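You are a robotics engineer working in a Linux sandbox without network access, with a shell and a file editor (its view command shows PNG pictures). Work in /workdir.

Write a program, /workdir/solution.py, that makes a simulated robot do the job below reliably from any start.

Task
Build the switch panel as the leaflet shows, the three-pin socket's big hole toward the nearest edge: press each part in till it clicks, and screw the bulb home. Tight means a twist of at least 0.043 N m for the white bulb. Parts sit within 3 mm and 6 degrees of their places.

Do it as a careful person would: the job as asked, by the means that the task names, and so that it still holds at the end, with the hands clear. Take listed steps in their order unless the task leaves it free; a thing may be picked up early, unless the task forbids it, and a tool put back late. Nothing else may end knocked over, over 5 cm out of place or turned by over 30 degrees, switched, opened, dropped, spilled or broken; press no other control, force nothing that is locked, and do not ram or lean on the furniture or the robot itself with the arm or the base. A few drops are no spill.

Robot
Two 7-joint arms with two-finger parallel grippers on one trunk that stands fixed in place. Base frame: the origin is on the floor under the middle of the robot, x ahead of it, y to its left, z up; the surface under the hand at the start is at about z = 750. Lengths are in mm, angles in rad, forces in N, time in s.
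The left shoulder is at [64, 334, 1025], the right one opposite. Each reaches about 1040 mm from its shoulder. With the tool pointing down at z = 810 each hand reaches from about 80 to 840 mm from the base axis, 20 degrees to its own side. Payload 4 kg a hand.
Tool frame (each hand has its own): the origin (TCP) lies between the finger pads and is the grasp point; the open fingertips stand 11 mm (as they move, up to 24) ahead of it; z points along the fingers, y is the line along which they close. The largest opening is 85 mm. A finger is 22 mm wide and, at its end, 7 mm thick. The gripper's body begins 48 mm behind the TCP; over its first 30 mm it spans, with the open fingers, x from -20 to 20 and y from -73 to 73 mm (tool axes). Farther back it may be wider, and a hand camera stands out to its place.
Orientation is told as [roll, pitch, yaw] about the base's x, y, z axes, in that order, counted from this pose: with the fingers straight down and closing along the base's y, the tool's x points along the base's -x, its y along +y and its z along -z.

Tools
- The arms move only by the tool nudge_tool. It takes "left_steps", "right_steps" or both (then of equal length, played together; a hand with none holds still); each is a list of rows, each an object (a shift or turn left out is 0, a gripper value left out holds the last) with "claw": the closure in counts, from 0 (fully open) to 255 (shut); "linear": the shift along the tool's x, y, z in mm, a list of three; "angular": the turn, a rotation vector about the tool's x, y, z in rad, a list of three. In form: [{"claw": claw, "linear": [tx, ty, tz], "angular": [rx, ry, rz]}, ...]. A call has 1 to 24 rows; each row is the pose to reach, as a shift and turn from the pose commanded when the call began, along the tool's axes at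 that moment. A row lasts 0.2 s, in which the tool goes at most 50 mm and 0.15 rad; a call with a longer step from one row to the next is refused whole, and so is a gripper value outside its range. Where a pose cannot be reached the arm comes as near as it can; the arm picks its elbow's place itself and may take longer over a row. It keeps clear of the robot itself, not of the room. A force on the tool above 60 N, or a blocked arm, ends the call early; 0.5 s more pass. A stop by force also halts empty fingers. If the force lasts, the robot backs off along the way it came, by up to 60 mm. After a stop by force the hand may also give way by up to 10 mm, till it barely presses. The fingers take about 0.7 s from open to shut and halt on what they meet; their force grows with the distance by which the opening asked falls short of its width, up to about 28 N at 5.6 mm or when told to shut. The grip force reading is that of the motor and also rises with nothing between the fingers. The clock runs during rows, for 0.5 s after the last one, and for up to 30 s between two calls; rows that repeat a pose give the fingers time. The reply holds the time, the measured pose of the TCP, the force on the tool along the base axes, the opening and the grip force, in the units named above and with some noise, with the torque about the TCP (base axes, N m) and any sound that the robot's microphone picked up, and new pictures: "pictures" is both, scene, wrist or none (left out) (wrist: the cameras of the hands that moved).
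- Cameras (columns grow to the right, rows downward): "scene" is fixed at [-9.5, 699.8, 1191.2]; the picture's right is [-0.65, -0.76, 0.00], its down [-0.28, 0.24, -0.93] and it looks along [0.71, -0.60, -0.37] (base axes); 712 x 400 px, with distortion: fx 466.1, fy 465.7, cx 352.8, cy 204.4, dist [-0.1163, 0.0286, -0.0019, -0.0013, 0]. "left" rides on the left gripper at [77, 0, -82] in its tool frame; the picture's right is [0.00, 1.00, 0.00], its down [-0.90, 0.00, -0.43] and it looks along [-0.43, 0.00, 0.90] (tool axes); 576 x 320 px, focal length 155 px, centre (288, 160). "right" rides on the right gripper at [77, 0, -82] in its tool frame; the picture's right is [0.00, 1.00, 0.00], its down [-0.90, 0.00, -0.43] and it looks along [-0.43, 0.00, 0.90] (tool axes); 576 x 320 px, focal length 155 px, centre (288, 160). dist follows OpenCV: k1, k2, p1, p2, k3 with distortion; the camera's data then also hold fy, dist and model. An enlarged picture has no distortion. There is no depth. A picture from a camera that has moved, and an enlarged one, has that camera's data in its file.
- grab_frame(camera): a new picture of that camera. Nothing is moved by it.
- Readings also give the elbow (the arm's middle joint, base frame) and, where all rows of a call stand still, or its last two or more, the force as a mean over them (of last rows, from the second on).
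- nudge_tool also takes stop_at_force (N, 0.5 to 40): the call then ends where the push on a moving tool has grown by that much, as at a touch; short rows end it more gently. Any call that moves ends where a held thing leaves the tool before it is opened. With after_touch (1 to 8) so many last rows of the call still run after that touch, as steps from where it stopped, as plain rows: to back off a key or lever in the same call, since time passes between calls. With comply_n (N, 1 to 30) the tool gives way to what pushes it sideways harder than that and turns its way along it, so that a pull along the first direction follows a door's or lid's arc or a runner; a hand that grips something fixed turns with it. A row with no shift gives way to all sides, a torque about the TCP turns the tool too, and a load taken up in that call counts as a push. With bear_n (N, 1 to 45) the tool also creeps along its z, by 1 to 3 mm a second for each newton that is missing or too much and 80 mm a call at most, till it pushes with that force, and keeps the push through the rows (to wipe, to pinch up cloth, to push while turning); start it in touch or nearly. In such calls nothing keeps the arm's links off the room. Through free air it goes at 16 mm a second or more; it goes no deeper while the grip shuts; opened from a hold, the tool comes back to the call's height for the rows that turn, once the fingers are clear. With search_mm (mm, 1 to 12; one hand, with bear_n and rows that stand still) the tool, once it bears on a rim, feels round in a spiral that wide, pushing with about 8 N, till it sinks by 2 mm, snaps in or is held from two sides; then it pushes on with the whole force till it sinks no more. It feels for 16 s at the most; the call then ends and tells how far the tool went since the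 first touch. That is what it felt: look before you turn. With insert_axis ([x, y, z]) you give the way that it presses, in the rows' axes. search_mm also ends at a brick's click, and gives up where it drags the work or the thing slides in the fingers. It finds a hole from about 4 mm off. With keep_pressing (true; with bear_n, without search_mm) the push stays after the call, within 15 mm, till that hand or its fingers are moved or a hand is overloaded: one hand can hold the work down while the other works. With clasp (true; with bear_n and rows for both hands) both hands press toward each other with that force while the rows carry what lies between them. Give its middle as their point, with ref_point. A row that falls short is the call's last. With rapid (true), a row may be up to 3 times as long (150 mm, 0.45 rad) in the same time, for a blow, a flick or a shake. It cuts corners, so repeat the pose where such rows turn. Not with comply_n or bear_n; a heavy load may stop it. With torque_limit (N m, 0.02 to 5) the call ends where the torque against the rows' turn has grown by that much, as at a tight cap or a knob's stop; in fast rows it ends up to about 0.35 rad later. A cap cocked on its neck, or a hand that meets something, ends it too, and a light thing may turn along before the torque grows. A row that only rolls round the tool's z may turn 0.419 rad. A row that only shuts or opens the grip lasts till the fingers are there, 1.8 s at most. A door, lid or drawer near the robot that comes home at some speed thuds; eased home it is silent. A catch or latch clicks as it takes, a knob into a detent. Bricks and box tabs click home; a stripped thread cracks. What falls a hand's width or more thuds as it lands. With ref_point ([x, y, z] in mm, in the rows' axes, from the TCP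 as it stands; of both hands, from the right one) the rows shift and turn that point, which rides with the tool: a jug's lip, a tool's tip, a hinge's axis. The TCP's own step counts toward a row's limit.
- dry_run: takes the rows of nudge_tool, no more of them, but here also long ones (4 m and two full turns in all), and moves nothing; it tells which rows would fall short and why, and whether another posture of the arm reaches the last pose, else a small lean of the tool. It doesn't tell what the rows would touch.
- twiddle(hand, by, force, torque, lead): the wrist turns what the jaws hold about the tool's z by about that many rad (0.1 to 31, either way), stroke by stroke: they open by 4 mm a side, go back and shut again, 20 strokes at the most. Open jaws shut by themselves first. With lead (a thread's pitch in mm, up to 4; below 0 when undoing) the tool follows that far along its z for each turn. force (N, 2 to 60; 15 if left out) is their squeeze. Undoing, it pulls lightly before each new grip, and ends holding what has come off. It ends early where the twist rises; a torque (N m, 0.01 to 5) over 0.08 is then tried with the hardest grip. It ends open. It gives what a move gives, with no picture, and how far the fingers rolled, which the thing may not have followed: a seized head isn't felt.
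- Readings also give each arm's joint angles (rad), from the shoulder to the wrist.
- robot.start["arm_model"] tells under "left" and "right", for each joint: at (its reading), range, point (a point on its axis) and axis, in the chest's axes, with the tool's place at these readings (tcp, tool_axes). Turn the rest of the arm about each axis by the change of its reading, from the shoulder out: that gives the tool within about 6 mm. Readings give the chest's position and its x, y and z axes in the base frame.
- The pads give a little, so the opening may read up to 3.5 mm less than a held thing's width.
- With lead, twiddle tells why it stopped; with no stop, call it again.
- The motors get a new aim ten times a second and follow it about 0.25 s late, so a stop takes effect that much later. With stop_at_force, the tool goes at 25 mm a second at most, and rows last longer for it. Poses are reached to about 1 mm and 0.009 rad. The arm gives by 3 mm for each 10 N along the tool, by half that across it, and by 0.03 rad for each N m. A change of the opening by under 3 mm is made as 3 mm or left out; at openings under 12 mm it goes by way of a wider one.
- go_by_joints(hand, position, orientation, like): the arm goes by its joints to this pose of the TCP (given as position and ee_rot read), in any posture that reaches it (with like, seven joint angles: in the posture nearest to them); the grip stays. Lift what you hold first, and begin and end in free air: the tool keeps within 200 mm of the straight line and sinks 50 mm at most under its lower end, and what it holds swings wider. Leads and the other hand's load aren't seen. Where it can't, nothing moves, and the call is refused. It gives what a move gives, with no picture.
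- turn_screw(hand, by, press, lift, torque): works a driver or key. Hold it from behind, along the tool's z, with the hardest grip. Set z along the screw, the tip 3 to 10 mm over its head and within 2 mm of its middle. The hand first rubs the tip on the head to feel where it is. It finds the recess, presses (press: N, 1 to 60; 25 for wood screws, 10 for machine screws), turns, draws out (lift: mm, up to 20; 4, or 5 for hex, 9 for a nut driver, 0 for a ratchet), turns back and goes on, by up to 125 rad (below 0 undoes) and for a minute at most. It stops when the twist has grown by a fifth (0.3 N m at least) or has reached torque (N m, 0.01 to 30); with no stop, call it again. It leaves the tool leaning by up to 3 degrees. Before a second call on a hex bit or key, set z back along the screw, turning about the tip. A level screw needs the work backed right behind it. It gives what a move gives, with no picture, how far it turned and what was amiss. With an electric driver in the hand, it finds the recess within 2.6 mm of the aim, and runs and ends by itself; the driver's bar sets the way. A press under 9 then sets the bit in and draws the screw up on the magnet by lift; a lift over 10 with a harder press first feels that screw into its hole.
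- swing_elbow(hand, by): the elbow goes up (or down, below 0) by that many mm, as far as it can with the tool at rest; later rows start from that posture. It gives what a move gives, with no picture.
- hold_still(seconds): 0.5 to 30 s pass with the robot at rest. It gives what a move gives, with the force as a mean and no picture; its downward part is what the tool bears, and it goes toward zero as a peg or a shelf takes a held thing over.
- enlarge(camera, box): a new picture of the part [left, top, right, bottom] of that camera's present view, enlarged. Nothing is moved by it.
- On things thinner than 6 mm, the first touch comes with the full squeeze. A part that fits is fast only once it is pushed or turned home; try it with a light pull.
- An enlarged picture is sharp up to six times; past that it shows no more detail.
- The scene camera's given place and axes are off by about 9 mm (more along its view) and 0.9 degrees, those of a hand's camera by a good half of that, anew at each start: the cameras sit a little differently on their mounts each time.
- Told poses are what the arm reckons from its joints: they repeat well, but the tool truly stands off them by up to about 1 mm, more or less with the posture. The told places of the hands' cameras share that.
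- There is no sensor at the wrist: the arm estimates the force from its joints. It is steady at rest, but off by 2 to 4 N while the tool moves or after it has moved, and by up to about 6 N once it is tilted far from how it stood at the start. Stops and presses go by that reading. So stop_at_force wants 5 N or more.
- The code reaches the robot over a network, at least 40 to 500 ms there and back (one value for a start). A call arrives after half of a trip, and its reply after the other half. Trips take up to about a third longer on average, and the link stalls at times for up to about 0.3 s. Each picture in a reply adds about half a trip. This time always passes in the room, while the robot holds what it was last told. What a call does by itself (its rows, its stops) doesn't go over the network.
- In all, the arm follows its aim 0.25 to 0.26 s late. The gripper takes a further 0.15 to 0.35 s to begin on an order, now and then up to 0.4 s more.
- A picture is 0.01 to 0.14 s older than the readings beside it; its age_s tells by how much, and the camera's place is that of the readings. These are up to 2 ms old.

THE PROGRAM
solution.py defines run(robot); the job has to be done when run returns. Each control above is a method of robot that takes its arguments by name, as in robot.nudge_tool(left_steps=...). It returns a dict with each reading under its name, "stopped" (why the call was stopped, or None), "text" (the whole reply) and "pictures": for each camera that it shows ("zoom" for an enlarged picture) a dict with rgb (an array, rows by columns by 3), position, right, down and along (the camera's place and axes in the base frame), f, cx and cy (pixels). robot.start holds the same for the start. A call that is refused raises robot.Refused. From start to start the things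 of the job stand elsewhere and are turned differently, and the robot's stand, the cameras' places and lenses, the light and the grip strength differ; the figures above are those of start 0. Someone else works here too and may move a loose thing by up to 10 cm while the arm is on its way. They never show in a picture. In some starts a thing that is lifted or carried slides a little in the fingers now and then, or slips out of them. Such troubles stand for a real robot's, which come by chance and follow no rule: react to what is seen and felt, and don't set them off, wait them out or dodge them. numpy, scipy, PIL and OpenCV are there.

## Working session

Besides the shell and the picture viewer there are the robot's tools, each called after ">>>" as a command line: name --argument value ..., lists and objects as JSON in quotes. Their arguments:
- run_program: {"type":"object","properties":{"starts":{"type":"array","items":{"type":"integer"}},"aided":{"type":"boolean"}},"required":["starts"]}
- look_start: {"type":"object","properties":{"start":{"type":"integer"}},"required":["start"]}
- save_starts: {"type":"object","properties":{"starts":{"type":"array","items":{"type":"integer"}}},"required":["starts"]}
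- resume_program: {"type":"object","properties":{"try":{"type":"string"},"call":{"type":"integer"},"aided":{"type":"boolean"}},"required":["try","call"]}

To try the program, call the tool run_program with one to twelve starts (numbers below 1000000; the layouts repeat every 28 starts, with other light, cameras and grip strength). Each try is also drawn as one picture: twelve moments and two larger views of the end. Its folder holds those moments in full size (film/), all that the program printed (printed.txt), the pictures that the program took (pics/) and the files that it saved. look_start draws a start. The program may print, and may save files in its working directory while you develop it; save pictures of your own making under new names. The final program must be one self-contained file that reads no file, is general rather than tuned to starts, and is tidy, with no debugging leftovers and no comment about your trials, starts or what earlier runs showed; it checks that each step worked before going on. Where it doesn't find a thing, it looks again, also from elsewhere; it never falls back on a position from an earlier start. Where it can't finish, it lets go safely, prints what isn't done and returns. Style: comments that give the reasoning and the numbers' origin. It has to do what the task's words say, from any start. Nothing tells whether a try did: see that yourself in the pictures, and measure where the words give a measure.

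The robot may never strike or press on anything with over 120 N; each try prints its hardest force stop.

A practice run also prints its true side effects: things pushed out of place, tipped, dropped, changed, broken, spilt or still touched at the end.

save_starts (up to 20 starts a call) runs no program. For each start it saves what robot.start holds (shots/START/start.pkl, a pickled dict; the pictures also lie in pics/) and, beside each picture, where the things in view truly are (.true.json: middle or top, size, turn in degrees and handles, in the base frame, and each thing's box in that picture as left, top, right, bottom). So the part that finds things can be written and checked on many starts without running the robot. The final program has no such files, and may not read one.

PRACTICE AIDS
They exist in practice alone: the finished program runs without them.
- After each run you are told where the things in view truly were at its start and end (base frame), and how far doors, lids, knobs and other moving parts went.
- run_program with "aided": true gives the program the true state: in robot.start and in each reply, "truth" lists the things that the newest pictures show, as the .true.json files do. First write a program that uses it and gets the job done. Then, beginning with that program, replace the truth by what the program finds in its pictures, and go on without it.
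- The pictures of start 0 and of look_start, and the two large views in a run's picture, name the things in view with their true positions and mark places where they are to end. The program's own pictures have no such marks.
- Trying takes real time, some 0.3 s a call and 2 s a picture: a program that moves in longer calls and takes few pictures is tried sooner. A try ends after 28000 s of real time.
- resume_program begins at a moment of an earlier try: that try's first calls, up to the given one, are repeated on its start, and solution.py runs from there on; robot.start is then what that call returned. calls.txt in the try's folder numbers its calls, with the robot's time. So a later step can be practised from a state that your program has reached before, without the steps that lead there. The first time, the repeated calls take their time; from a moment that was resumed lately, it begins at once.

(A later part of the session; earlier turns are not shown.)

```bash
cd /workdir && cat src/70_job.py
```

```text
# ----------------------------------------------------------------------------------------------
# The job
# ----------------------------------------------------------------------------------------------

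class Job:
    """What is known of the table, and the work on it."""

    def __init__(self, robot):
        self.robot = robot
        self.arms = [Arm(robot, "left"), Arm(robot, "right")]
        self.todo = list(chain(*STEPS))
        self.panel, self.top = None, None    # the panel's pose, and the cells of the table's top
        self.clutter = TABLE + 60            # before the survey, a part or the panel may stand anywhere
        self.built, self.loose = PANEL, []   # the solids of the panel with all that is fast in it, and the other Parts

    def fixed(self):
        return [] if self.panel is None else [(self.built, self.panel)]

    def things(self, without=None):
        return self.fixed() + [(part.kind.solids, part.pose) for part in self.loose if part is not without]

    def heights(self, without=None):
        return Heights(self.things(without), self.clutter)

    def clicks(self):
        return sum(arm.clicks for arm in self.arms)

    def park(self, but=None):
        for arm in self.arms:
            if arm is not but:
                arm.park(self.heights)

    def go(self, arm, goal, closure=None):
        """Move an arm while the other is out of the way."""
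        self.park(but=arm)
        arm.travel(goal, self.heights(), closure)

    # ---- Looking -----------------------------------------------------------------------------

    def survey(self):
        """Find the panel, the loose parts and the clutter."""
        wide, close = [], []
        self.park()
        for arm in self.arms:
            for station, (x, y, _, middles) in zip(arm.stations, STATIONS):
                self.go(arm, station, 0)
                wide.append((arm, arm.look((x, y * arm.side, TABLE), 1000)))
                close += [(arm, arm.look((middle, min(y, 370) * arm.side, TABLE), 330)) for middle in middles]
        panel = self.locate_panel([view for _, view in wide + close])
        close += self.circle(panel[:3, 3])
        if self.panel is None:
            own = [[view for owner, view in wide + close if owner is arm] for arm in self.arms]
            panel, mounts = calibrate(own, panel)
            for arm, mount in zip(self.arms, mounts):
                arm.mount = mount
        self.panel, views = panel, [view for _, view in wide + close]
        self.top = find_table(views)
        leaflets = find_leaflets(views, self.top, self.panel)
        # A part may stand at the table's very edge. A leaflet's foot hangs a little over the wood.
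        allowed = ~grown(~self.top, 4) & ~grown(leaflets > 0, 8) & (np.abs(GROUND[..., 1]) < 640)
        self.clutter = TABLE + np.maximum(leaflets, 60)
        wanted = [kind for kind, _ in self.todo]
        found = find_parts(views[len(wide):], wanted, self.fixed(), allowed, self.loose, self.closer)
        self.loose = [Part(kind, T) for _, kind, T in found]
        self.clutter = find_clutter(views, self.things(), self.top, leaflets)

    def locate_panel(self, views):
        """The panel's pose: about where it was, if it still fits there."""
        def refit(T):
            return fit(best_views(views, T[:3, 3]), self.built, T, (), (5, 5, 0.01, 1e-4, 1e-4, 0.03), reach=5)

        if self.panel is None:
            return find_panel(views, self.built)
        T, quality = refit(self.panel)
        return T if quality > 0.5 else refit(find_panel(views, self.built))[0]

    def circle(self, middle):
        """Close views of the panel with each hand turned far to either side. They tell a camera's shift on
        its mount from the panel's place, and show what has fallen on the panel."""
        views = []
        for arm, yaw in product(self.arms[::-1], (np.pi - 1.2, np.pi + 1.2)):
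            tool = leaning((0, 0, 0), 0.3 * unit((middle - arm.kinematics.shoulder)[:2]), yaw)
            self.go(arm, shifted(tool, middle - apply(tool @ arm.lens, 230 * Z)))
            views.append((arm, arm.look(middle, 320)))
        return views

    def closer(self, place):
        """Close views of a place from above and from the side, as far as they can be had."""
        views = []
        for leans in (OVERHEAD, (0.25, 0.45)):
            with suppress(Trouble):
                arm, tool, _ = standpoint(self.arms, place, leans, self.heights())
                self.go(arm, tool, 0)
                views.append(arm.look(place, 140))
        return views

    def see_part(self, arm, part):
        """Correct a part's pose from a close look."""
        view, part.suspect = arm.look(middle_of(part), 110), True
        off, spin = 4 * part.doubt, 0.01 if part.aligned or part.kind is HOLDER else 0.12 * part.doubt
        # An edge may be taken for the one beside it, and the part may have tipped over. So a poor fit is tried
        # again from a little to each side, and from the nearby ways of lying.
        T, quality, starts = part.pose, 0.0, [part.pose, *tipped(part.kind, part.pose)]
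        for shift, start in product((0 * X, 3 * X, -3 * X, 3 * Y, -3 * Y), starts):
            flat = lies_as(part.kind.rests, start) and apply(start, part.kind.points)[:, 2].min() < TABLE + 3
            sigma = (off, off, 0.7, 0.02, 0.02, spin) if flat else (off, off, 3, 0.08, 0.08, spin)
            other, better = fit([view], part.kind.solids, shifted(start, shift), self.things(part), sigma, reach=off)
            if better > quality + 0.04:
                T, quality = other, better
            if quality > 0.8:
                break
        if quality < 0.4:
            raise Trouble(f"the {part.kind.name} isn't where it was seen")
        part.pose = T

    def see_from(self, part, leans):
        """Correct a part's pose from a standpoint. Gives the arm that looked."""
        arm, tool, _ = standpoint(self.arms, apply(part.pose, part.kind.solids[1].centre), leans, self.heights(part))
        self.go(arm, tool, 0)
        self.see_part(arm, part)
        return arm

    def align(self, part):
        """Measure the turn of a bulb or a holder, which doesn't show from where the hand takes them. The bulb's
        ball then hides its cap, so it is seen from above. The holder's square body stands under its round
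        flange, so it is seen from 60 degrees off the vertical, where 5 of its 12 mm are in sight."""
        if part.kind is BULB:
            self.see_from(part, OVERHEAD)
        elif part.kind is HOLDER and part.pose[2, 2] > 0.95:
            view = self.see_from(part, (0.6, 0.5, 0.4)).look(part.pose[:3, 3], 65)
            flange, body = HOLDER.solids[:2]
            fits = [fit([view], [body], part.pose @ turn(Z * k * np.pi / 12), [([flange], part.pose)],
                        (0.4, 0.4, 0.4, 0.005, 0.005, 0.2), reach=2) for k in range(6)]
            part.pose = pose(part.pose[:3, 3], max(fits, key=lambda f: f[1])[0][:3, :3])
        else:
            return
        part.aligned = True

    def see_held(self, arm, kind, held):
        """The pose of a part in the tool's frame, and how well it fits. Mostly it sits as it was taken. But it
        may have slid along the pads or turned between them: such a pose counts if it fits clearly better."""
        view, axes = arm.look(apply(arm.pose @ held, kind.middle), 95), arm.pose[:3, :3]
        T, quality = fit([view], kind.solids, arm.pose @ held, self.fixed(), (1, 1, 1, 0.015, 0.015, 0.015), axes, 2)
        for x, z, a in [(0, 0, 0), (0, 5, 0), (5, 0, 0), (-5, 0, 0), (0, -5, 0), (0, 0, 0.25), (0, 0, -0.25)]:
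            other, better = fit([view], kind.solids, arm.pose @ twist((x, 0, z, 0, a, 0)) @ held, self.fixed(),
                                (2.5, 1, 2.5, 0.02, 0.1, 0.02), axes, 4)
            if better > quality + 0.12:
                T, quality = other, better
            if quality > 0.6:
                break
        return (inverse(arm.pose) @ T, quality) if quality > 0.25 else (held, 0.0)

    def see_panel(self, arm, seat, others):
        """A seat's pose as this camera sees it from here. What error the camera has is then the same for
        the seat and for the part in the hand. The panel is light and creeps as it is worked on."""
        view, T, quality = arm.look((self.panel @ seat)[:3, 3], 190), self.panel, 0.0
        # If it is farther off than the search reaches, the wrong edges give a middling fit. So the search widens.
        for off in (4, 8, 16):
            sigma = (0.75 * off, 0.75 * off, 1.5, 0.006, 0.006, 0.004 * off)
            other, better = fit([view], self.built, self.panel, others, sigma, reach=off, count=500)
            if better > quality + 0.04:
                T, quality = other, better
            if quality > 0.8:
                break
        if quality < 0.4:
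            raise Trouble("the panel isn't where it was seen")
        self.panel = flat_panel(T)
        return T @ seat

    def see_seated(self, arm, part, seat):
        """How high over its seat a part stands."""
        kind = part.kind
        goal = self.see_panel(arm, seat, [(kind.solids, part.pose)])
        view = arm.look(apply(goal, kind.middle), 100)
        T, quality = fit([view], kind.solids, shifted(goal, (part.pose - goal)[2, 3] * Z), self.fixed(),
                         (0.5, 0.5, 4, 0.05, 0.05, 0.01), reach=5)
        if quality < 0.4:
            raise Trouble(f"the {kind.name} isn't in its place")
        return (T - goal)[2, 3]

    # ---- Handling ----------------------------------------------------------------------------

    def check_held(self, move):
        """The pads give by up to 3.5 mm; an askew grip's width is only roughly known."""
        less, more = (12, 8) if move.grip.askew else (4.5, 3)
        if not -less < move.arm.opening - move.grip.width < more:
            raise Trouble(f"the {move.part.kind.name} isn't in the fingers")

    def take(self, move, slack):
        """Take a part up. Gives its pose in the tool's frame."""
        arm, part, grip = move.arm, move.part, move.grip
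        self.go(arm, shifted(part.pose @ grip.pose, HOVER * Z), claw(grip.width + slack))
        self.see_part(arm, part)
        tool = part.pose @ grip.pose
        arm.tried += [tool, move.goal @ grip.pose]
        arm.line(shifted(tool, 28 * unit(Z - tool[2, 1] * tool[:3, 1])), 20)   # the last of the way is along the pads
        # The force reading is off by up to 4 N in motion, so about twice that is the least that tells of a touch.
        if arm.line(tool, 5, stop_at_force=9) and arm.pose[2, 3] > tool[2, 3] + 2.5:
            raise Trouble(f"the fingers met something over the {part.kind.name}")
        arm.grip(SHUT)
        self.check_held(move)
        held = inverse(arm.pose) @ part.pose
        held[1, 3] -= apply(held, grip.centre)[1]   # the fingers bring it to their middle
        arm.load, arm.source = apply(held, part.kind.points), arm.pose
        self.loose.remove(part)
        if arm.rise(30, stop_at_force=20):
            raise Trouble(f"the {part.kind.name} doesn't come up")
        self.check_held(move)
        return held

    def drag(self, part, arm, tool, shift):
        """Draw a part along the table. The fingertips are sent 2 mm past their touch on its top, so the arm's give
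        presses them on with some 6 N, and they don't drop if they slide off."""
        arm.tried.append(tool)
        self.go(arm, shifted(tool, 25 * Z), SHUT)
        if arm.line(shifted(tool, 8 * Z), 5, stop_at_force=9):
            raise Trouble(f"the fingers met something over the {part.kind.name}")
        if not arm.line(shifted(tool, -7 * Z), 2, stop_at_force=6):
            raise Trouble(f"the {part.kind.name} isn't under the fingertips")
        arm.rise(-2)
        arm.line(shifted(arm.pose, shift), 4, stop_at_force=20)
        part.move_to(shifted(part.pose, (arm.pose - tool)[:3, 3] * (1, 1, 0)), 3.0)
        arm.rise(HOVER)

    def set_down(self, move, held, slack):
        """Lay a held part on the table, down to a touch, and let go."""
        arm, part = move.arm, move.part
        self.go(arm, shifted(move.goal @ inverse(held), 35 * Z))
        arm.source = move.goal @ inverse(held)
        self.check_held(move)
        if not move.grip.askew:
            held, _ = self.see_held(arm, part.kind, held)
        if gap(inverse(held), move.grip.pose)[1] > 0.3:
            raise Trouble(f"the {part.kind.name} has turned in the fingers")
        tool = move.goal @ inverse(held)
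        if arm.line(shifted(tool, 9 * Z), 14, stop_at_force=9):
            raise Trouble(f"there is no room for the {part.kind.name}")
        arm.line(shifted(tool, -2 * Z), 3, stop_at_force=6)
        part.move_to(shifted(move.goal, (arm.pose - tool)[:3, 3] * (1, 1, 0)), 3.0 if move.grip.askew else 1.3)
        self.loose.append(part)
        arm.let_go(slack)

    def sink(self, move, tool):
        """Lower a held part into its seat, toward the tool's pose there, as far as the hand has room.
        Tells whether it went in."""
        arm, kind, clicks = move.arm, move.part.kind, self.clicks()

        def height():
            return (arm.pose - tool)[2, 3]

        def astray():
            """Sunk farther aside than the 5 mm of the search, it has tipped over or slid off its seat's edge."""
            return self.clicks() == clicks and np.hypot(*(arm.pose - tool)[:2, 3]) > 6

        if arm.line(shifted(tool, (kind.depth + 5) * Z), 12, stop_at_force=12):
            return False
        arm.settle(shifted(tool, (kind.depth + 3) * Z))
        # A part that stands on the rim is pushed no harder than the arm's give makes of these 8 mm.
        aim = max(kind.depth - 8, move.short - 1)
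        arm.line(shifted(tool, aim * Z), 3, stop_at_force=14)
        if height() > aim + 1.5 and kind is not BULB:   # the bulb's ball would roll between the pads
            arm.bear(10, search_mm=5)
        self.check_held(move)
        if astray() or (self.clicks() == clicks and height() > kind.depth - 2.5):
            return False
        if move.short or not kind.presses:
            arm.line(shifted(arm.pose, min(move.short - 2 - height(), 0) * Z), 3, stop_at_force=7)
            return True
        # Two pads that squeeze with 28 N carry about 20 N. Pins have play for 2 degrees, so what sticks is wiggled.
        for wiggle in (0, 0.05):
            arm.push(20, wiggle)
            if astray():
                break
            if self.clicks() > clicks or height() < 0.4 * kind.depth:
                return True
        return False

    def insert(self, move, held, seat):
        """Bring a part over its seat and into it, and let go."""
        arm, kind = move.arm, move.part.kind
        self.go(arm, shifted(move.goal @ inverse(held), (kind.depth + 35) * Z))
        # The holder's turn can't be seen in the hand, so it is tried a little to either side as well.
        for spin in (0, 0.12, -0.12) if kind is HOLDER else (0, 0, 0):
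            self.check_held(move)
            held, quality = self.see_held(arm, kind, held)
            if not quality or gap(inverse(held), move.grip.pose)[1] > 0.3:
                raise Trouble(f"the {kind.name} doesn't sit in the fingers as it should")
            if kind is THREE_PIN and self.see_held(arm, kind, held @ turn(Z * np.pi))[1] > quality + 0.05:
                raise Trouble("the three-pin socket's big hole would be on the wrong side")
            goal = self.see_panel(arm, seat, [(kind.solids, arm.pose @ held)])
            tool = goal @ turn(Z * spin) @ inverse(held)
            if self.sink(move, tool):
                break
            arm.rise(kind.depth + 35 - (arm.pose - tool)[2, 3])
        else:
            raise Trouble(f"the {kind.name} doesn't go into its place")
        # It counts as loose, and as high as it may stand, till it is known to be fast.
        move.part.pose = shifted(move.goal, max((arm.pose - tool)[2, 3], 0) * Z)
        self.loose.append(move.part)
        arm.let_go(10)

    def press(self, part, seat, clicks):
        """Push a part home with the fingertips, harder and harder till it clicks. Gives the arm that did it."""
        kind = part.kind
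        arm, tool, grip = best_hold(self.arms, kind.presses, seats(kind, self.panel @ seat), self.heights(part), 0)
        self.go(arm, shifted(tool, 45 * Z), claw(grip.width))
        on_seat = inverse(self.panel @ seat) @ tool
        tool = self.see_panel(arm, seat, [(kind.solids, part.pose)]) @ on_seat
        # Sent 6 mm past where a seated part's top is, the fingertips would press it with 20 N, so they must feel it.
        if not (arm.line(shifted(tool, (kind.depth + 2) * Z), 15, stop_at_force=12)
                or arm.line(shifted(tool, -6 * Z), 4, stop_at_force=6)):
            raise Trouble(f"the {kind.name} isn't under the fingertips")
        for force in (20, 30, 40):   # push fits take up to 30 N, and the reading may be 6 N off
            if self.clicks() == clicks:
                arm.push(force)
        arm.rise(50)
        return arm

    def fasten(self, part, seat, clicks):
        """Press a part till there has been a click. With none, it must be seen home after two presses."""
        for _ in range(2):
            if self.clicks() == clicks:
                arm = self.press(part, seat, clicks)
        if self.clicks() == clicks and self.see_seated(arm, part, seat) > 1.0:
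            raise Trouble(f"the {part.kind.name} doesn't click home")

    def screw(self, bulb, seat):
        """Turn the bulb in by its ball till it is tight and is seen to have gone down the whole thread."""
        arm, tool, hover = over_ball(self.arms, apply(self.panel @ seat, BULB_MIDDLE * Z))
        on_seat, tight = inverse(self.panel @ seat) @ tool, False
        for _ in range(5):
            self.go(arm, hover, claw(BALL + 20))
            height = self.see_seated(arm, bulb, seat)
            bulb.pose = shifted(self.panel @ seat, height * Z)
            if tight and height < 1.5 - THREAD:
                return
            goal = shifted(self.see_panel(arm, seat, [(BULB.solids, bulb.pose)]) @ on_seat, height * Z)
            arm.line(goal, 6, stop_at_force=9)
            arm.settle(goal)
            # It is run down with a light twist. The last is over twice the 0.043 N m that are asked for,
            # as a tool that is a little off the bulb's axis spends some of it on rubbing.
            for torque in (0.065, 0.1, 0.1, 0.1):
                reply = self.robot.twiddle(hand=arm.name, by=20, force=15, torque=torque, lead=PITCH)
                tight = "rose" in (arm.read(reply) or "") and torque > 0.08 and reply["fingers rolled"] < 0.1
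                if tight:
                    break
            bulb.pose = shifted(bulb.pose, (arm.pose - goal)[2, 3] * Z)
            arm.grip(claw(BALL + 20))
            arm.line(hover, 15)
        raise Trouble("the bulb doesn't screw home")

    # ---- The steps ---------------------------------------------------------------------------

    def candidates(self):
        """The loose parts of the kind that is to go in next."""
        kind = self.todo[0][0]
        parts = [part for part in self.loose if part.kind is kind]
        if not parts:
            raise Trouble(f"no {kind.name} is to be seen")
        # One that has been left on the panel may be in the others' way.
        return [part for part in parts if part.pose[2, 3] > self.panel[2, 3] - 5][:1] or parts

    def next_move(self, parts):
        """The next move for one of some parts, if there is one, and how much wider the fingers open."""
        kind = parts[0].kind
        places = [place for place in self.todo if place[0] is kind]
        for ways, slack in product((kind.steady, kind.rests), (16, 8)):
            move = plan(self.arms, parts, places, self.panel, self.heights, self.top, ways, slack)
            if np.isfinite(move.cost):
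                return move, slack
        return None, 10

    def fetch(self):
        """Take up the next part, by way of the table if need be, with a grip that suits its place."""
        for _ in range(6):
            parts = self.candidates()
            part = parts[0]
            if not part.aligned:
                self.align(part)
            move, slack = self.next_move(parts)
            if not move:
                move = plan_rough(self.arms, part, self.heights(part), self.top)
                # A dragged part may tip over, but a grip that is far off may squeeze it out of reach.
                way = not (move and move.grip.cost < 1.5) and plan_drag(self.arms, part, self.panel,
                                                                        self.heights(part), self.top)
                if way:
                    self.drag(part, *way)
                    continue
            if not move:
                raise Trouble(f"no hand can get at the {part.kind.name}")
            held = self.take(move, slack)
            if move.place:
                return move, held
            self.set_down(move, held, slack)
        raise Trouble(f"the {part.kind.name} can't be turned the right way")

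    def fit_next(self):
        """Bring the next part to its place and make it fast."""
        place, part = self.todo[0], self.candidates()[0]
        seat = pose(place[1])
        # A bulb that stands upright in its holder already may be on the thread, so it is not pulled out again.
        if not (part.kind is BULB and gap(part.pose, self.panel @ seat)[0] < THREAD + 3 and part.pose[2, 2] > 0.98):
            move, held = self.fetch()
            place, part, seat, clicks = move.place, move.part, inverse(self.panel) @ move.goal, self.clicks()
            self.insert(move, held, seat)
        if part.kind is BULB:
            self.screw(part, seat)
        else:
            self.fasten(part, seat, clicks)
        self.loose.remove(part)
        self.built = self.built + [solid.moved(seat) for solid in part.kind.solids]
        self.todo.remove(place)
        for arm in self.arms:
            arm.tried = []

    def clear_hands(self):
        """Put back what a hand holds, down to a touch, and take both hands away."""
        for arm in self.arms:
            if arm.load is not None and arm.opening > 6:
                with suppress(Trouble):
                    self.go(arm, shifted(arm.source, 25 * Z))
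                arm.line(shifted(arm.pose, (arm.source[2, 3] - 2 - arm.pose[2, 3]) * Z), 3, stop_at_force=7)
            if not arm.parked() and arm.pose[2, 3] < STATION_LEVEL - 100:
                arm.let_go(10)


def run(robot):
    """Work through the leaflet. After eight setbacks in a row with one part, the job is given up."""
    job, setbacks, surveyed = Job(robot), 0, False
    while job.todo and setbacks < 8:
        try:
            if not surveyed:
                job.survey()
                surveyed = True
            job.fit_next()
            setbacks = 0
        except (Trouble, robot.Refused) as trouble:
            print("Looking again:", trouble)
            with suppress(robot.Refused):
                job.clear_hands()
            setbacks, surveyed = setbacks + 1, False
    for arm in sorted(job.arms, key=Arm.parked):
        with suppress(Trouble, robot.Refused):
            arm.park(job.heights)
    print("Not done: " + ", ".join(kind.name for kind, _ in job.todo) if job.todo else "The panel is built.")
```

```bash
cd /workdir && cat src/35_find.py
```

```text
# ----------------------------------------------------------------------------------------------
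# Finding the panel and the parts
# ----------------------------------------------------------------------------------------------

# A guess at a part: its score is the share of its outline that is found times the share of its colours that match.
Guess = namedtuple("Guess", "score kind pose")
SURE = 0.55   # three quarters of each
# Directions about 25 degrees apart, along a spiral over the sphere.
ALL_ROUND = [(np.sqrt(1 - z * z) * np.cos(2.4 * k), np.sqrt(1 - z * z) * np.sin(2.4 * k), z)
             for k, z in enumerate(np.linspace(-0.985, 0.985, 66))]


def ground_grid(middle, half, cell, z):
    """Points (rows along y, columns along x) of a level square."""
    steps = np.arange(-half, half + 1) * cell
    x, y = np.meshgrid(middle[0] + steps, middle[1] + steps)
    return np.stack([x, y, np.full_like(x, z)], -1)


def paint(canvas, solids, T, eye, to_pixels, value):
    """Draw a thing's solids, which are stacked along its z, from far to near."""
    height = apply(inverse(T), eye)[2]
    for solid in sorted(solids, key=lambda s: -abs(s.centre[2] - height)):
        corners = np.clip(to_pixels(apply(T, solid.points)) * 8, -80000, 80000).astype(np.int32)
        cv2.fillConvexPoly(canvas, cv2.convexHull(corners), value(solid), shift=3)


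def flat_panel(T):
    """A measured pose of the panel, laid flat on the table."""
    return pose((*T[:2, 3], TABLE + PANEL_HEIGHT)) @ turn(Z * np.arctan2(T[1, 0], T[0, 0]))


def find_panel(views, solids):
    """The panel is the largest olive patch that the pictures agree on at the level of its top."""
    level = TABLE + PANEL_HEIGHT
    grid = ground_grid((600, 0), 150, 4.0, level)
    votes = sum((odds[..., COLOURS.index("olive")] - 0.5) * seen
                for odds, seen in (view.odds_at(grid) for view in views))
    patches = ndimage.label(ndimage.binary_opening(votes > 0))[0]
    for number in 1 + np.argsort(-np.bincount(patches.ravel())[1:])[:3]:
        middle, size, angle = cv2.minAreaRect(grid[patches == number][:, :2].astype(np.float32))
        if abs(max(size) - 340) > 50 or abs(min(size) - 180) > 50:
            continue
        angle = np.radians(angle + 90 * (size[1] > size[0]))
        marks = np.array([(middle[0] + x, middle[1] + y, level) for x, y in product((-100, 0, 100), repeat=2)])
        best = sorted(views, key=lambda view: view.pixel(marks[4]) - 0.5 * view.shows(marks).sum())[:4]
        # The cut-outs and the fuses' bases tell which way round it lies.
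        fits = [fit([view], solids, T, (), (20, 20, 8, .02, .02, .1), reach=16)
                for view in best for T in (pose(marks[4]) @ turn(Z * a) for a in (angle, angle + np.pi))]
        T, quality = max(fits, key=lambda f: f[1])
        if quality > 0.4:
            return flat_panel(T)
    raise Trouble("the panel isn't to be seen")


def calibrate(views, T):
    """The hand cameras sit some 5 mm (more along their view) and 0.5 degrees off their told poses. From each one's
    views of the panel, which lies flat on the table, find these errors (the mounts) together with the panel's pose."""
    start, mounts = T, [np.eye(4) for _ in views]
    sigma = [50, 50, 0.01, 1e-4, 1e-4, 1] + [6, 6, 12, 0.01, 0.01, 0.01] * len(views)
    stiffness = 10 * np.diag(np.array(sigma) ** -2.0)
    for reach in (24, 18, 12, 8, 5, 4, 3, 3):
        equations = []
        for hand, view in ((hand, view) for hand, own in enumerate(views) for view in own):
            pixels = max(3.0, reach / view.pixel(T[:3, 3]))
            rows, offset, sure = edge_equations(view, PANEL, T, (), pixels, 400)
            moment = rows[:, 3:] + np.cross(T[:3, 3] - view.eye, rows[:, :3])
            full = np.c_[rows, np.zeros((len(rows), 6 * len(views)))]
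            axes = view.camera[:3, :3]
            full[:, 6 * hand + 6:6 * hand + 12] = -np.c_[rows[:, :3] @ axes, moment @ axes]
            equations.append((full, offset, sure))
        pull = np.concatenate([start[:3, 3] - T[:3, 3], np.zeros(3), *(-untwist(mount) for mount in mounts)])
        step = robust_solve(*(np.concatenate(a) for a in zip(*equations)), stiffness, pull, max(0.8, reach / 5))
        T = pose(T[:3, 3] + step[:3], turn(step[3:6])[:3, :3] @ T[:3, :3])
        for hand, own in enumerate(views):
            mounts[hand] = mounts[hand] @ twist(step[6 * hand + 6:6 * hand + 12])
            for view in own:
                view.remount(mounts[hand])
    return T, mounts


def support(panel, point):
    """The level of what is under a point: the panel's top or the table."""
    return TABLE + PANEL_HEIGHT * np.all(np.abs(apply(inverse(panel), point)[:2]) < (170, 90))


def blobs(view, alike, panel, allowed):
    """The places of part-sized patches of some colours that the known things don't account for."""
    def place(uv):
        # A part's middle is about 14 mm over what it lies on.
        return view.on_level(uv, 14 + support(panel, view.on_level(uv, TABLE + PANEL_HEIGHT + 14)))

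    explained = cv2.dilate(np.append(alike, False)[view.known].astype(np.uint8), np.ones((9, 9)))
    mask = (view.odds()[..., alike].sum(-1) > 50) & (explained == 0) & ~view.hidden()
    mask &= at_pixels(allowed, cells(view.on_level(np.indices(view.size).T + 0.5, TABLE)))
    mask = cv2.morphologyEx(mask.astype(np.uint8), cv2.MORPH_OPEN, np.ones((3, 3)))
    _, patches, stats, middles = cv2.connectedComponentsWithStats(mask)
    for number in range(1, len(stats)):
        middle = place(middles[number] + 0.5)
        area = stats[number, cv2.CC_STAT_AREA] * view.pixel(middle) ** 2
        if 130 < area < 7000:   # square mm: from a third of the green plug's end to two large parts
            yield middle
        if 2200 < area < 7000:   # it may be two parts in touch
            uv = np.argwhere(patches == number)[:, ::-1] + 0.5
            along = (uv - uv.mean(0)) @ np.linalg.svd(uv - uv.mean(0), full_matrices=False)[2][0]
            yield from (place(uv[side * along > 0].mean(0)) for side in (1, -1))


def match(view, kind, poses, slack, cell):
    """Slide a part from each pose along the table, by up to slack mm, to where its colours are like the
    picture's. The score is the share of it that is alike, less what spills over its outline."""
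    half, free, rim = int(46 / cell), int(slack / cell), 2 * round(4.5 / cell) + 1
    size = 2 * half + 1
    middle = apply(poses[0], kind.middle)
    grid = ground_grid(middle, half + free, cell, middle[2])
    odds, seen = view.odds_at(grid)
    colours = list(dict.fromkeys(COLOURS.index(solid.colour) for solid in kind.solids))
    alike = np.where(seen[..., None], odds @ ALIKE[colours].T, np.float32(0.3))
    # Nor does a pixel tell much where a known thing would show that colour anyway. The last layer is the spill.
    known = np.r_[ALIKE[colours].T, np.zeros((1, len(colours)))][at_pixels(view.known, view.project(grid))] > 0.5
    alike = np.dstack([np.where(known, np.minimum(alike, 0.5), alike), -alike[..., 0] * ~known[..., 0]])
    windows = np.lib.stride_tricks.sliding_window_view(alike, (size, size), (0, 1)).reshape((2 * free + 1) ** 2, -1)

    def to_pixels(points):
        flat = view.eye + (points - view.eye) * ((middle[2] - view.eye[2]) / (points[:, 2:] - view.eye[2]))
        return (flat - middle)[:, :2] / cell + half

    canvas = np.zeros((len(poses), size, size), np.uint8)
    for sheet, T in zip(canvas, poses):
        paint(sheet, kind.solids, T, view.eye, to_pixels, lambda s: 1 + colours.index(COLOURS.index(s.colour)))
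    templates = (canvas[:, None] == 1 + np.arange(len(colours) + 1)[:, None, None]).astype(np.float32)
    templates[:, -1] = (np.array([cv2.dilate(sheet, np.ones((rim, rim))) for sheet in canvas]) > 0) & (canvas == 0)
    scores = templates.reshape(len(poses), -1) @ windows.T / np.count_nonzero(canvas, axis=(1, 2))[:, None]
    down, across = np.divmod(scores.argmax(1), 2 * free + 1)
    return [(score, shifted(T, ((x - free) * cell, (y - free) * cell, 0)))
            for score, T, x, y in zip(scores.max(1), poses, across, down)]


def middle_of(thing):
    """The middle of a Guess or a Part."""
    return apply(thing.pose, thing.kind.middle)


def apart(place, others, distance):
    return all(np.linalg.norm(place - other) > distance for other in others)


def best_first(guesses):
    return sorted(guesses, key=lambda guess: -guess.score)


def best_views(views, place):
    """The sharpest and steepest views of a place, each from another standpoint: three if they are good."""
    around = place + 32 * np.array([X, -X, Y, -Y, 0 * X])
    costs = [view.pixel(place) / max(unit(view.eye - place)[2], 0.1) ** 2 + 0.6 * np.sum(~view.shows(around))
             for view in views]
    chosen = []
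    for cost, view in sorted(zip(costs, views), key=lambda pair: pair[0]):
        good = cost < min(costs) * (4 if len(chosen) < 2 else 2)
        if good and view.shows(around).sum() > 3 and apart(view.eye, [other.eye for other in chosen], 60):
            chosen.append(view)
    return chosen[:3]


def likeness(views, kind, T):
    """How well a part at this pose matches the colours of some views."""
    return np.mean([match(view, kind, [T], 2, 1.4)[0][0] for view in views])


def rate(views, kind, T, known, sigma):
    """The Guess that comes of fitting a part to some views from a pose."""
    if not views:
        return Guess(0.0, kind, T)
    T, quality = fit(views, kind.solids, T, known, sigma, reach=5, count=120)
    # The more freedom a fit has, the better it looks, so the plainer way of lying gets the benefit.
    plainness = 1 if lies_as(kind.steady, T) else 0.9 if lies_as(kind.rests, T) else 0.8
    return Guess(quality * max(likeness(views, kind, T), 0) * plainness, kind, T)


def explain(views, kinds, place, known, tilted):
    """Guesses at how one of some kinds of part lies at a place: flat on the table, or else tilted anyhow.
    Each way of lying is matched by colour in steps of 15 degrees, and only the best are fitted."""
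    views = best_views(views, place)
    if not views:
        return []
    guesses = []
    for kind in kinds:
        for rest in [resting(kind.solids, up) for up in ALL_ROUND] if tilted else kind.rests:
            turns = 24 // kind.turns if abs(rest[2, 2]) > 0.999 else 24
            poses = [pose(place - 14 * Z) @ turn(Z * k * np.pi / 12) @ rest for k in range(turns)]
            found = sorted(match(views[0], kind, poses, 18, 2.2), key=lambda f: -f[0])
            # The runner-up is worth a fit only if it is turned quite another way.
            others = [f for f in found if gap(f[1], found[0][1])[1] > 0.6]
            guesses += [Guess(score, kind, T) for score, T in found[:1] + others[:1]]
    guesses, raised = best_first(guesses)[:30 if tilted else 14], []
    for score, kind, T in (guess for guess in guesses if guess.score > max(0.3, 0.7 * guesses[0].score)):
        # It may lie on something, or in a cut-out. The other views tell how far along the first one's ray it is.
        ray, rise = views[0].eye - apply(T, kind.middle), 0
        if tilted and len(views) > 1:
            rise = max(range(-21, 64, 7),
                       key=lambda h: likeness(views[1:], kind, shifted(T, ray * h / ray[2])) - 0.001 * abs(h))
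        T = shifted(T, ray * rise / ray[2])
        raised.append(Guess(score + match(views[-1], kind, [T], 6, 2.2)[0][0], kind, T))
    sigma = (6, 6, 6, .2, .2, .3) if tilted else (6, 6, 1, .02, .02, .3)
    return [rate(views, kind, T, known, sigma) for _, kind, T in best_first(raised)[:12 if tilted else 6]]


def patches(views, family, panel, allowed):
    """The places of the blobs of a family of colours, those from the best views first."""
    places = [(view.pixel(place) / unit(view.eye - place)[2] ** 2, place)
              for view in views for place in blobs(view, np.isin(COLOURS, family), panel, allowed)]
    return [place for _, place in sorted(places, key=lambda pair: pair[0])]


def choose(guesses, wanted, panel, allowed, least):
    """The best guesses with over the least score, at most one for each entry of wanted; and what is missing.
    Their middles must be 22 mm apart, a little under a switch's width."""
    found, missing = [], list(wanted)
    for guess in best_first(guesses):
        (score, kind, T), middle = guess, middle_of(guess)
        sunk = middle[2] < support(panel, middle) - 12 or apply(T, kind.points)[:, 2].min() < TABLE - 5
        possible = not sunk and at_pixels(allowed, cells(middle))
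        if score > least and kind in missing and possible and apart(middle, map(middle_of, found), 22):
            missing.remove(kind)
            found.append(guess)
    return found, missing


def of_family(kinds, family):
    return [kind for kind in dict.fromkeys(kinds) if kind.colour in family]


def expect(views, known):
    """Tell some views what is known, so that it isn't taken for a part."""
    for view in views:
        view.known = view.expected(known)
    return views


def guess_parts(views, wanted, known, allowed, earlier):
    """Guesses at the parts wanted: where they were last seen, and lying flat at each other patch of their colour."""
    guesses = [rate(best_views(views, middle_of(part)), part.kind, part.pose, known, (3, 3, 1, .02, .02, .1))
               for part in earlier]
    for family in FAMILIES:
        kinds, tried = of_family(wanted, family), []
        for place in patches(views, family, known[0][1], allowed) if kinds else []:
            sure = [middle_of(guess) for guess in guesses if guess.score > SURE and guess.kind in kinds]
            if apart(place, tried, 20) and apart(place, sure, 30):
                tried.append(place)
                guesses += explain(views, kinds, place, known, False)
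    return guesses


def examine(views, kinds, place, known, earlier):
    """Guesses from close views of a place. If nothing lies flat there, a part may have fallen anyhow, or have
    tipped in its seat; there its colour may not set it off, so the search starts from its earlier pose too."""
    guesses = explain(views, kinds, place, known, False)
    if all(guess.score < SURE for guess in guesses):
        guesses += explain(views, kinds, place, known, True)
        guesses += [rate(views, part.kind, part.pose @ twist((0, 0, z, x, y, 0)), known, (4, 4, 4, .2, .2, .1))
                    for part in earlier if part.kind in kinds and not apart(place, [part.pose[:3, 3]], 40)
                    for z, x, y in product((-4, 4), (-0.2, 0, 0.2), (-0.6, -0.3, 0, 0.3, 0.6))]
    return guesses


def find_parts(views, wanted, known, allowed, earlier, closer):
    """The best guesses for the kinds wanted, on allowed cells of the ground. The first of the known things is
    the panel. While a part is in doubt, closer is asked for new views of the likeliest places."""
    panel = known[0][1]
    rough = guess_parts(expect(views, known), wanted, known, allowed, earlier)
    # From afar one way of lying may pass for another. So an unusual one is in doubt whatever its score,
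    # and so is a part that was being worked on when something went wrong.
    suspects = [middle_of(part) for part in earlier if part.suspect]
    guesses = [guess for guess in choose(rough, wanted, panel, allowed, SURE)[0]
               if lies_as(guess.kind.steady, guess.pose) and apart(middle_of(guess), suspects, 25)]
    missing = choose(guesses, wanted, panel, allowed, SURE)[1]
    known = known + [(kind.solids, T) for _, kind, T in guesses]
    expect(views, known)
    leads = [(1.0, middle_of(part), [part.kind.colour]) for part in earlier]
    for family in FAMILIES:
        for place in patches(views, family, panel, allowed) if of_family(missing, family) else []:
            scores = [guess.score for guess in rough
                      if guess.kind.colour in family and not apart(place, [middle_of(guess)], 30)]
            leads.append((max(scores, default=0), place, family))
    seen = []
    for _, place, family in sorted(leads, key=lambda lead: -lead[0]):
        found, missing = choose(guesses, wanted, panel, allowed, SURE)
        kinds = of_family(missing, family)
        if kinds and len(seen) < 10 and apart(place, seen, 25) and apart(place, map(middle_of, found), 18):
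            seen.append(place)
            guesses += examine(expect(closer(place), known) or best_views(views, place), kinds, place, known, earlier)
    # A poor guess is better than none, as each part is looked at closely before it is taken.
    return choose(guesses, wanted, panel, allowed, 0.12)[0]
```

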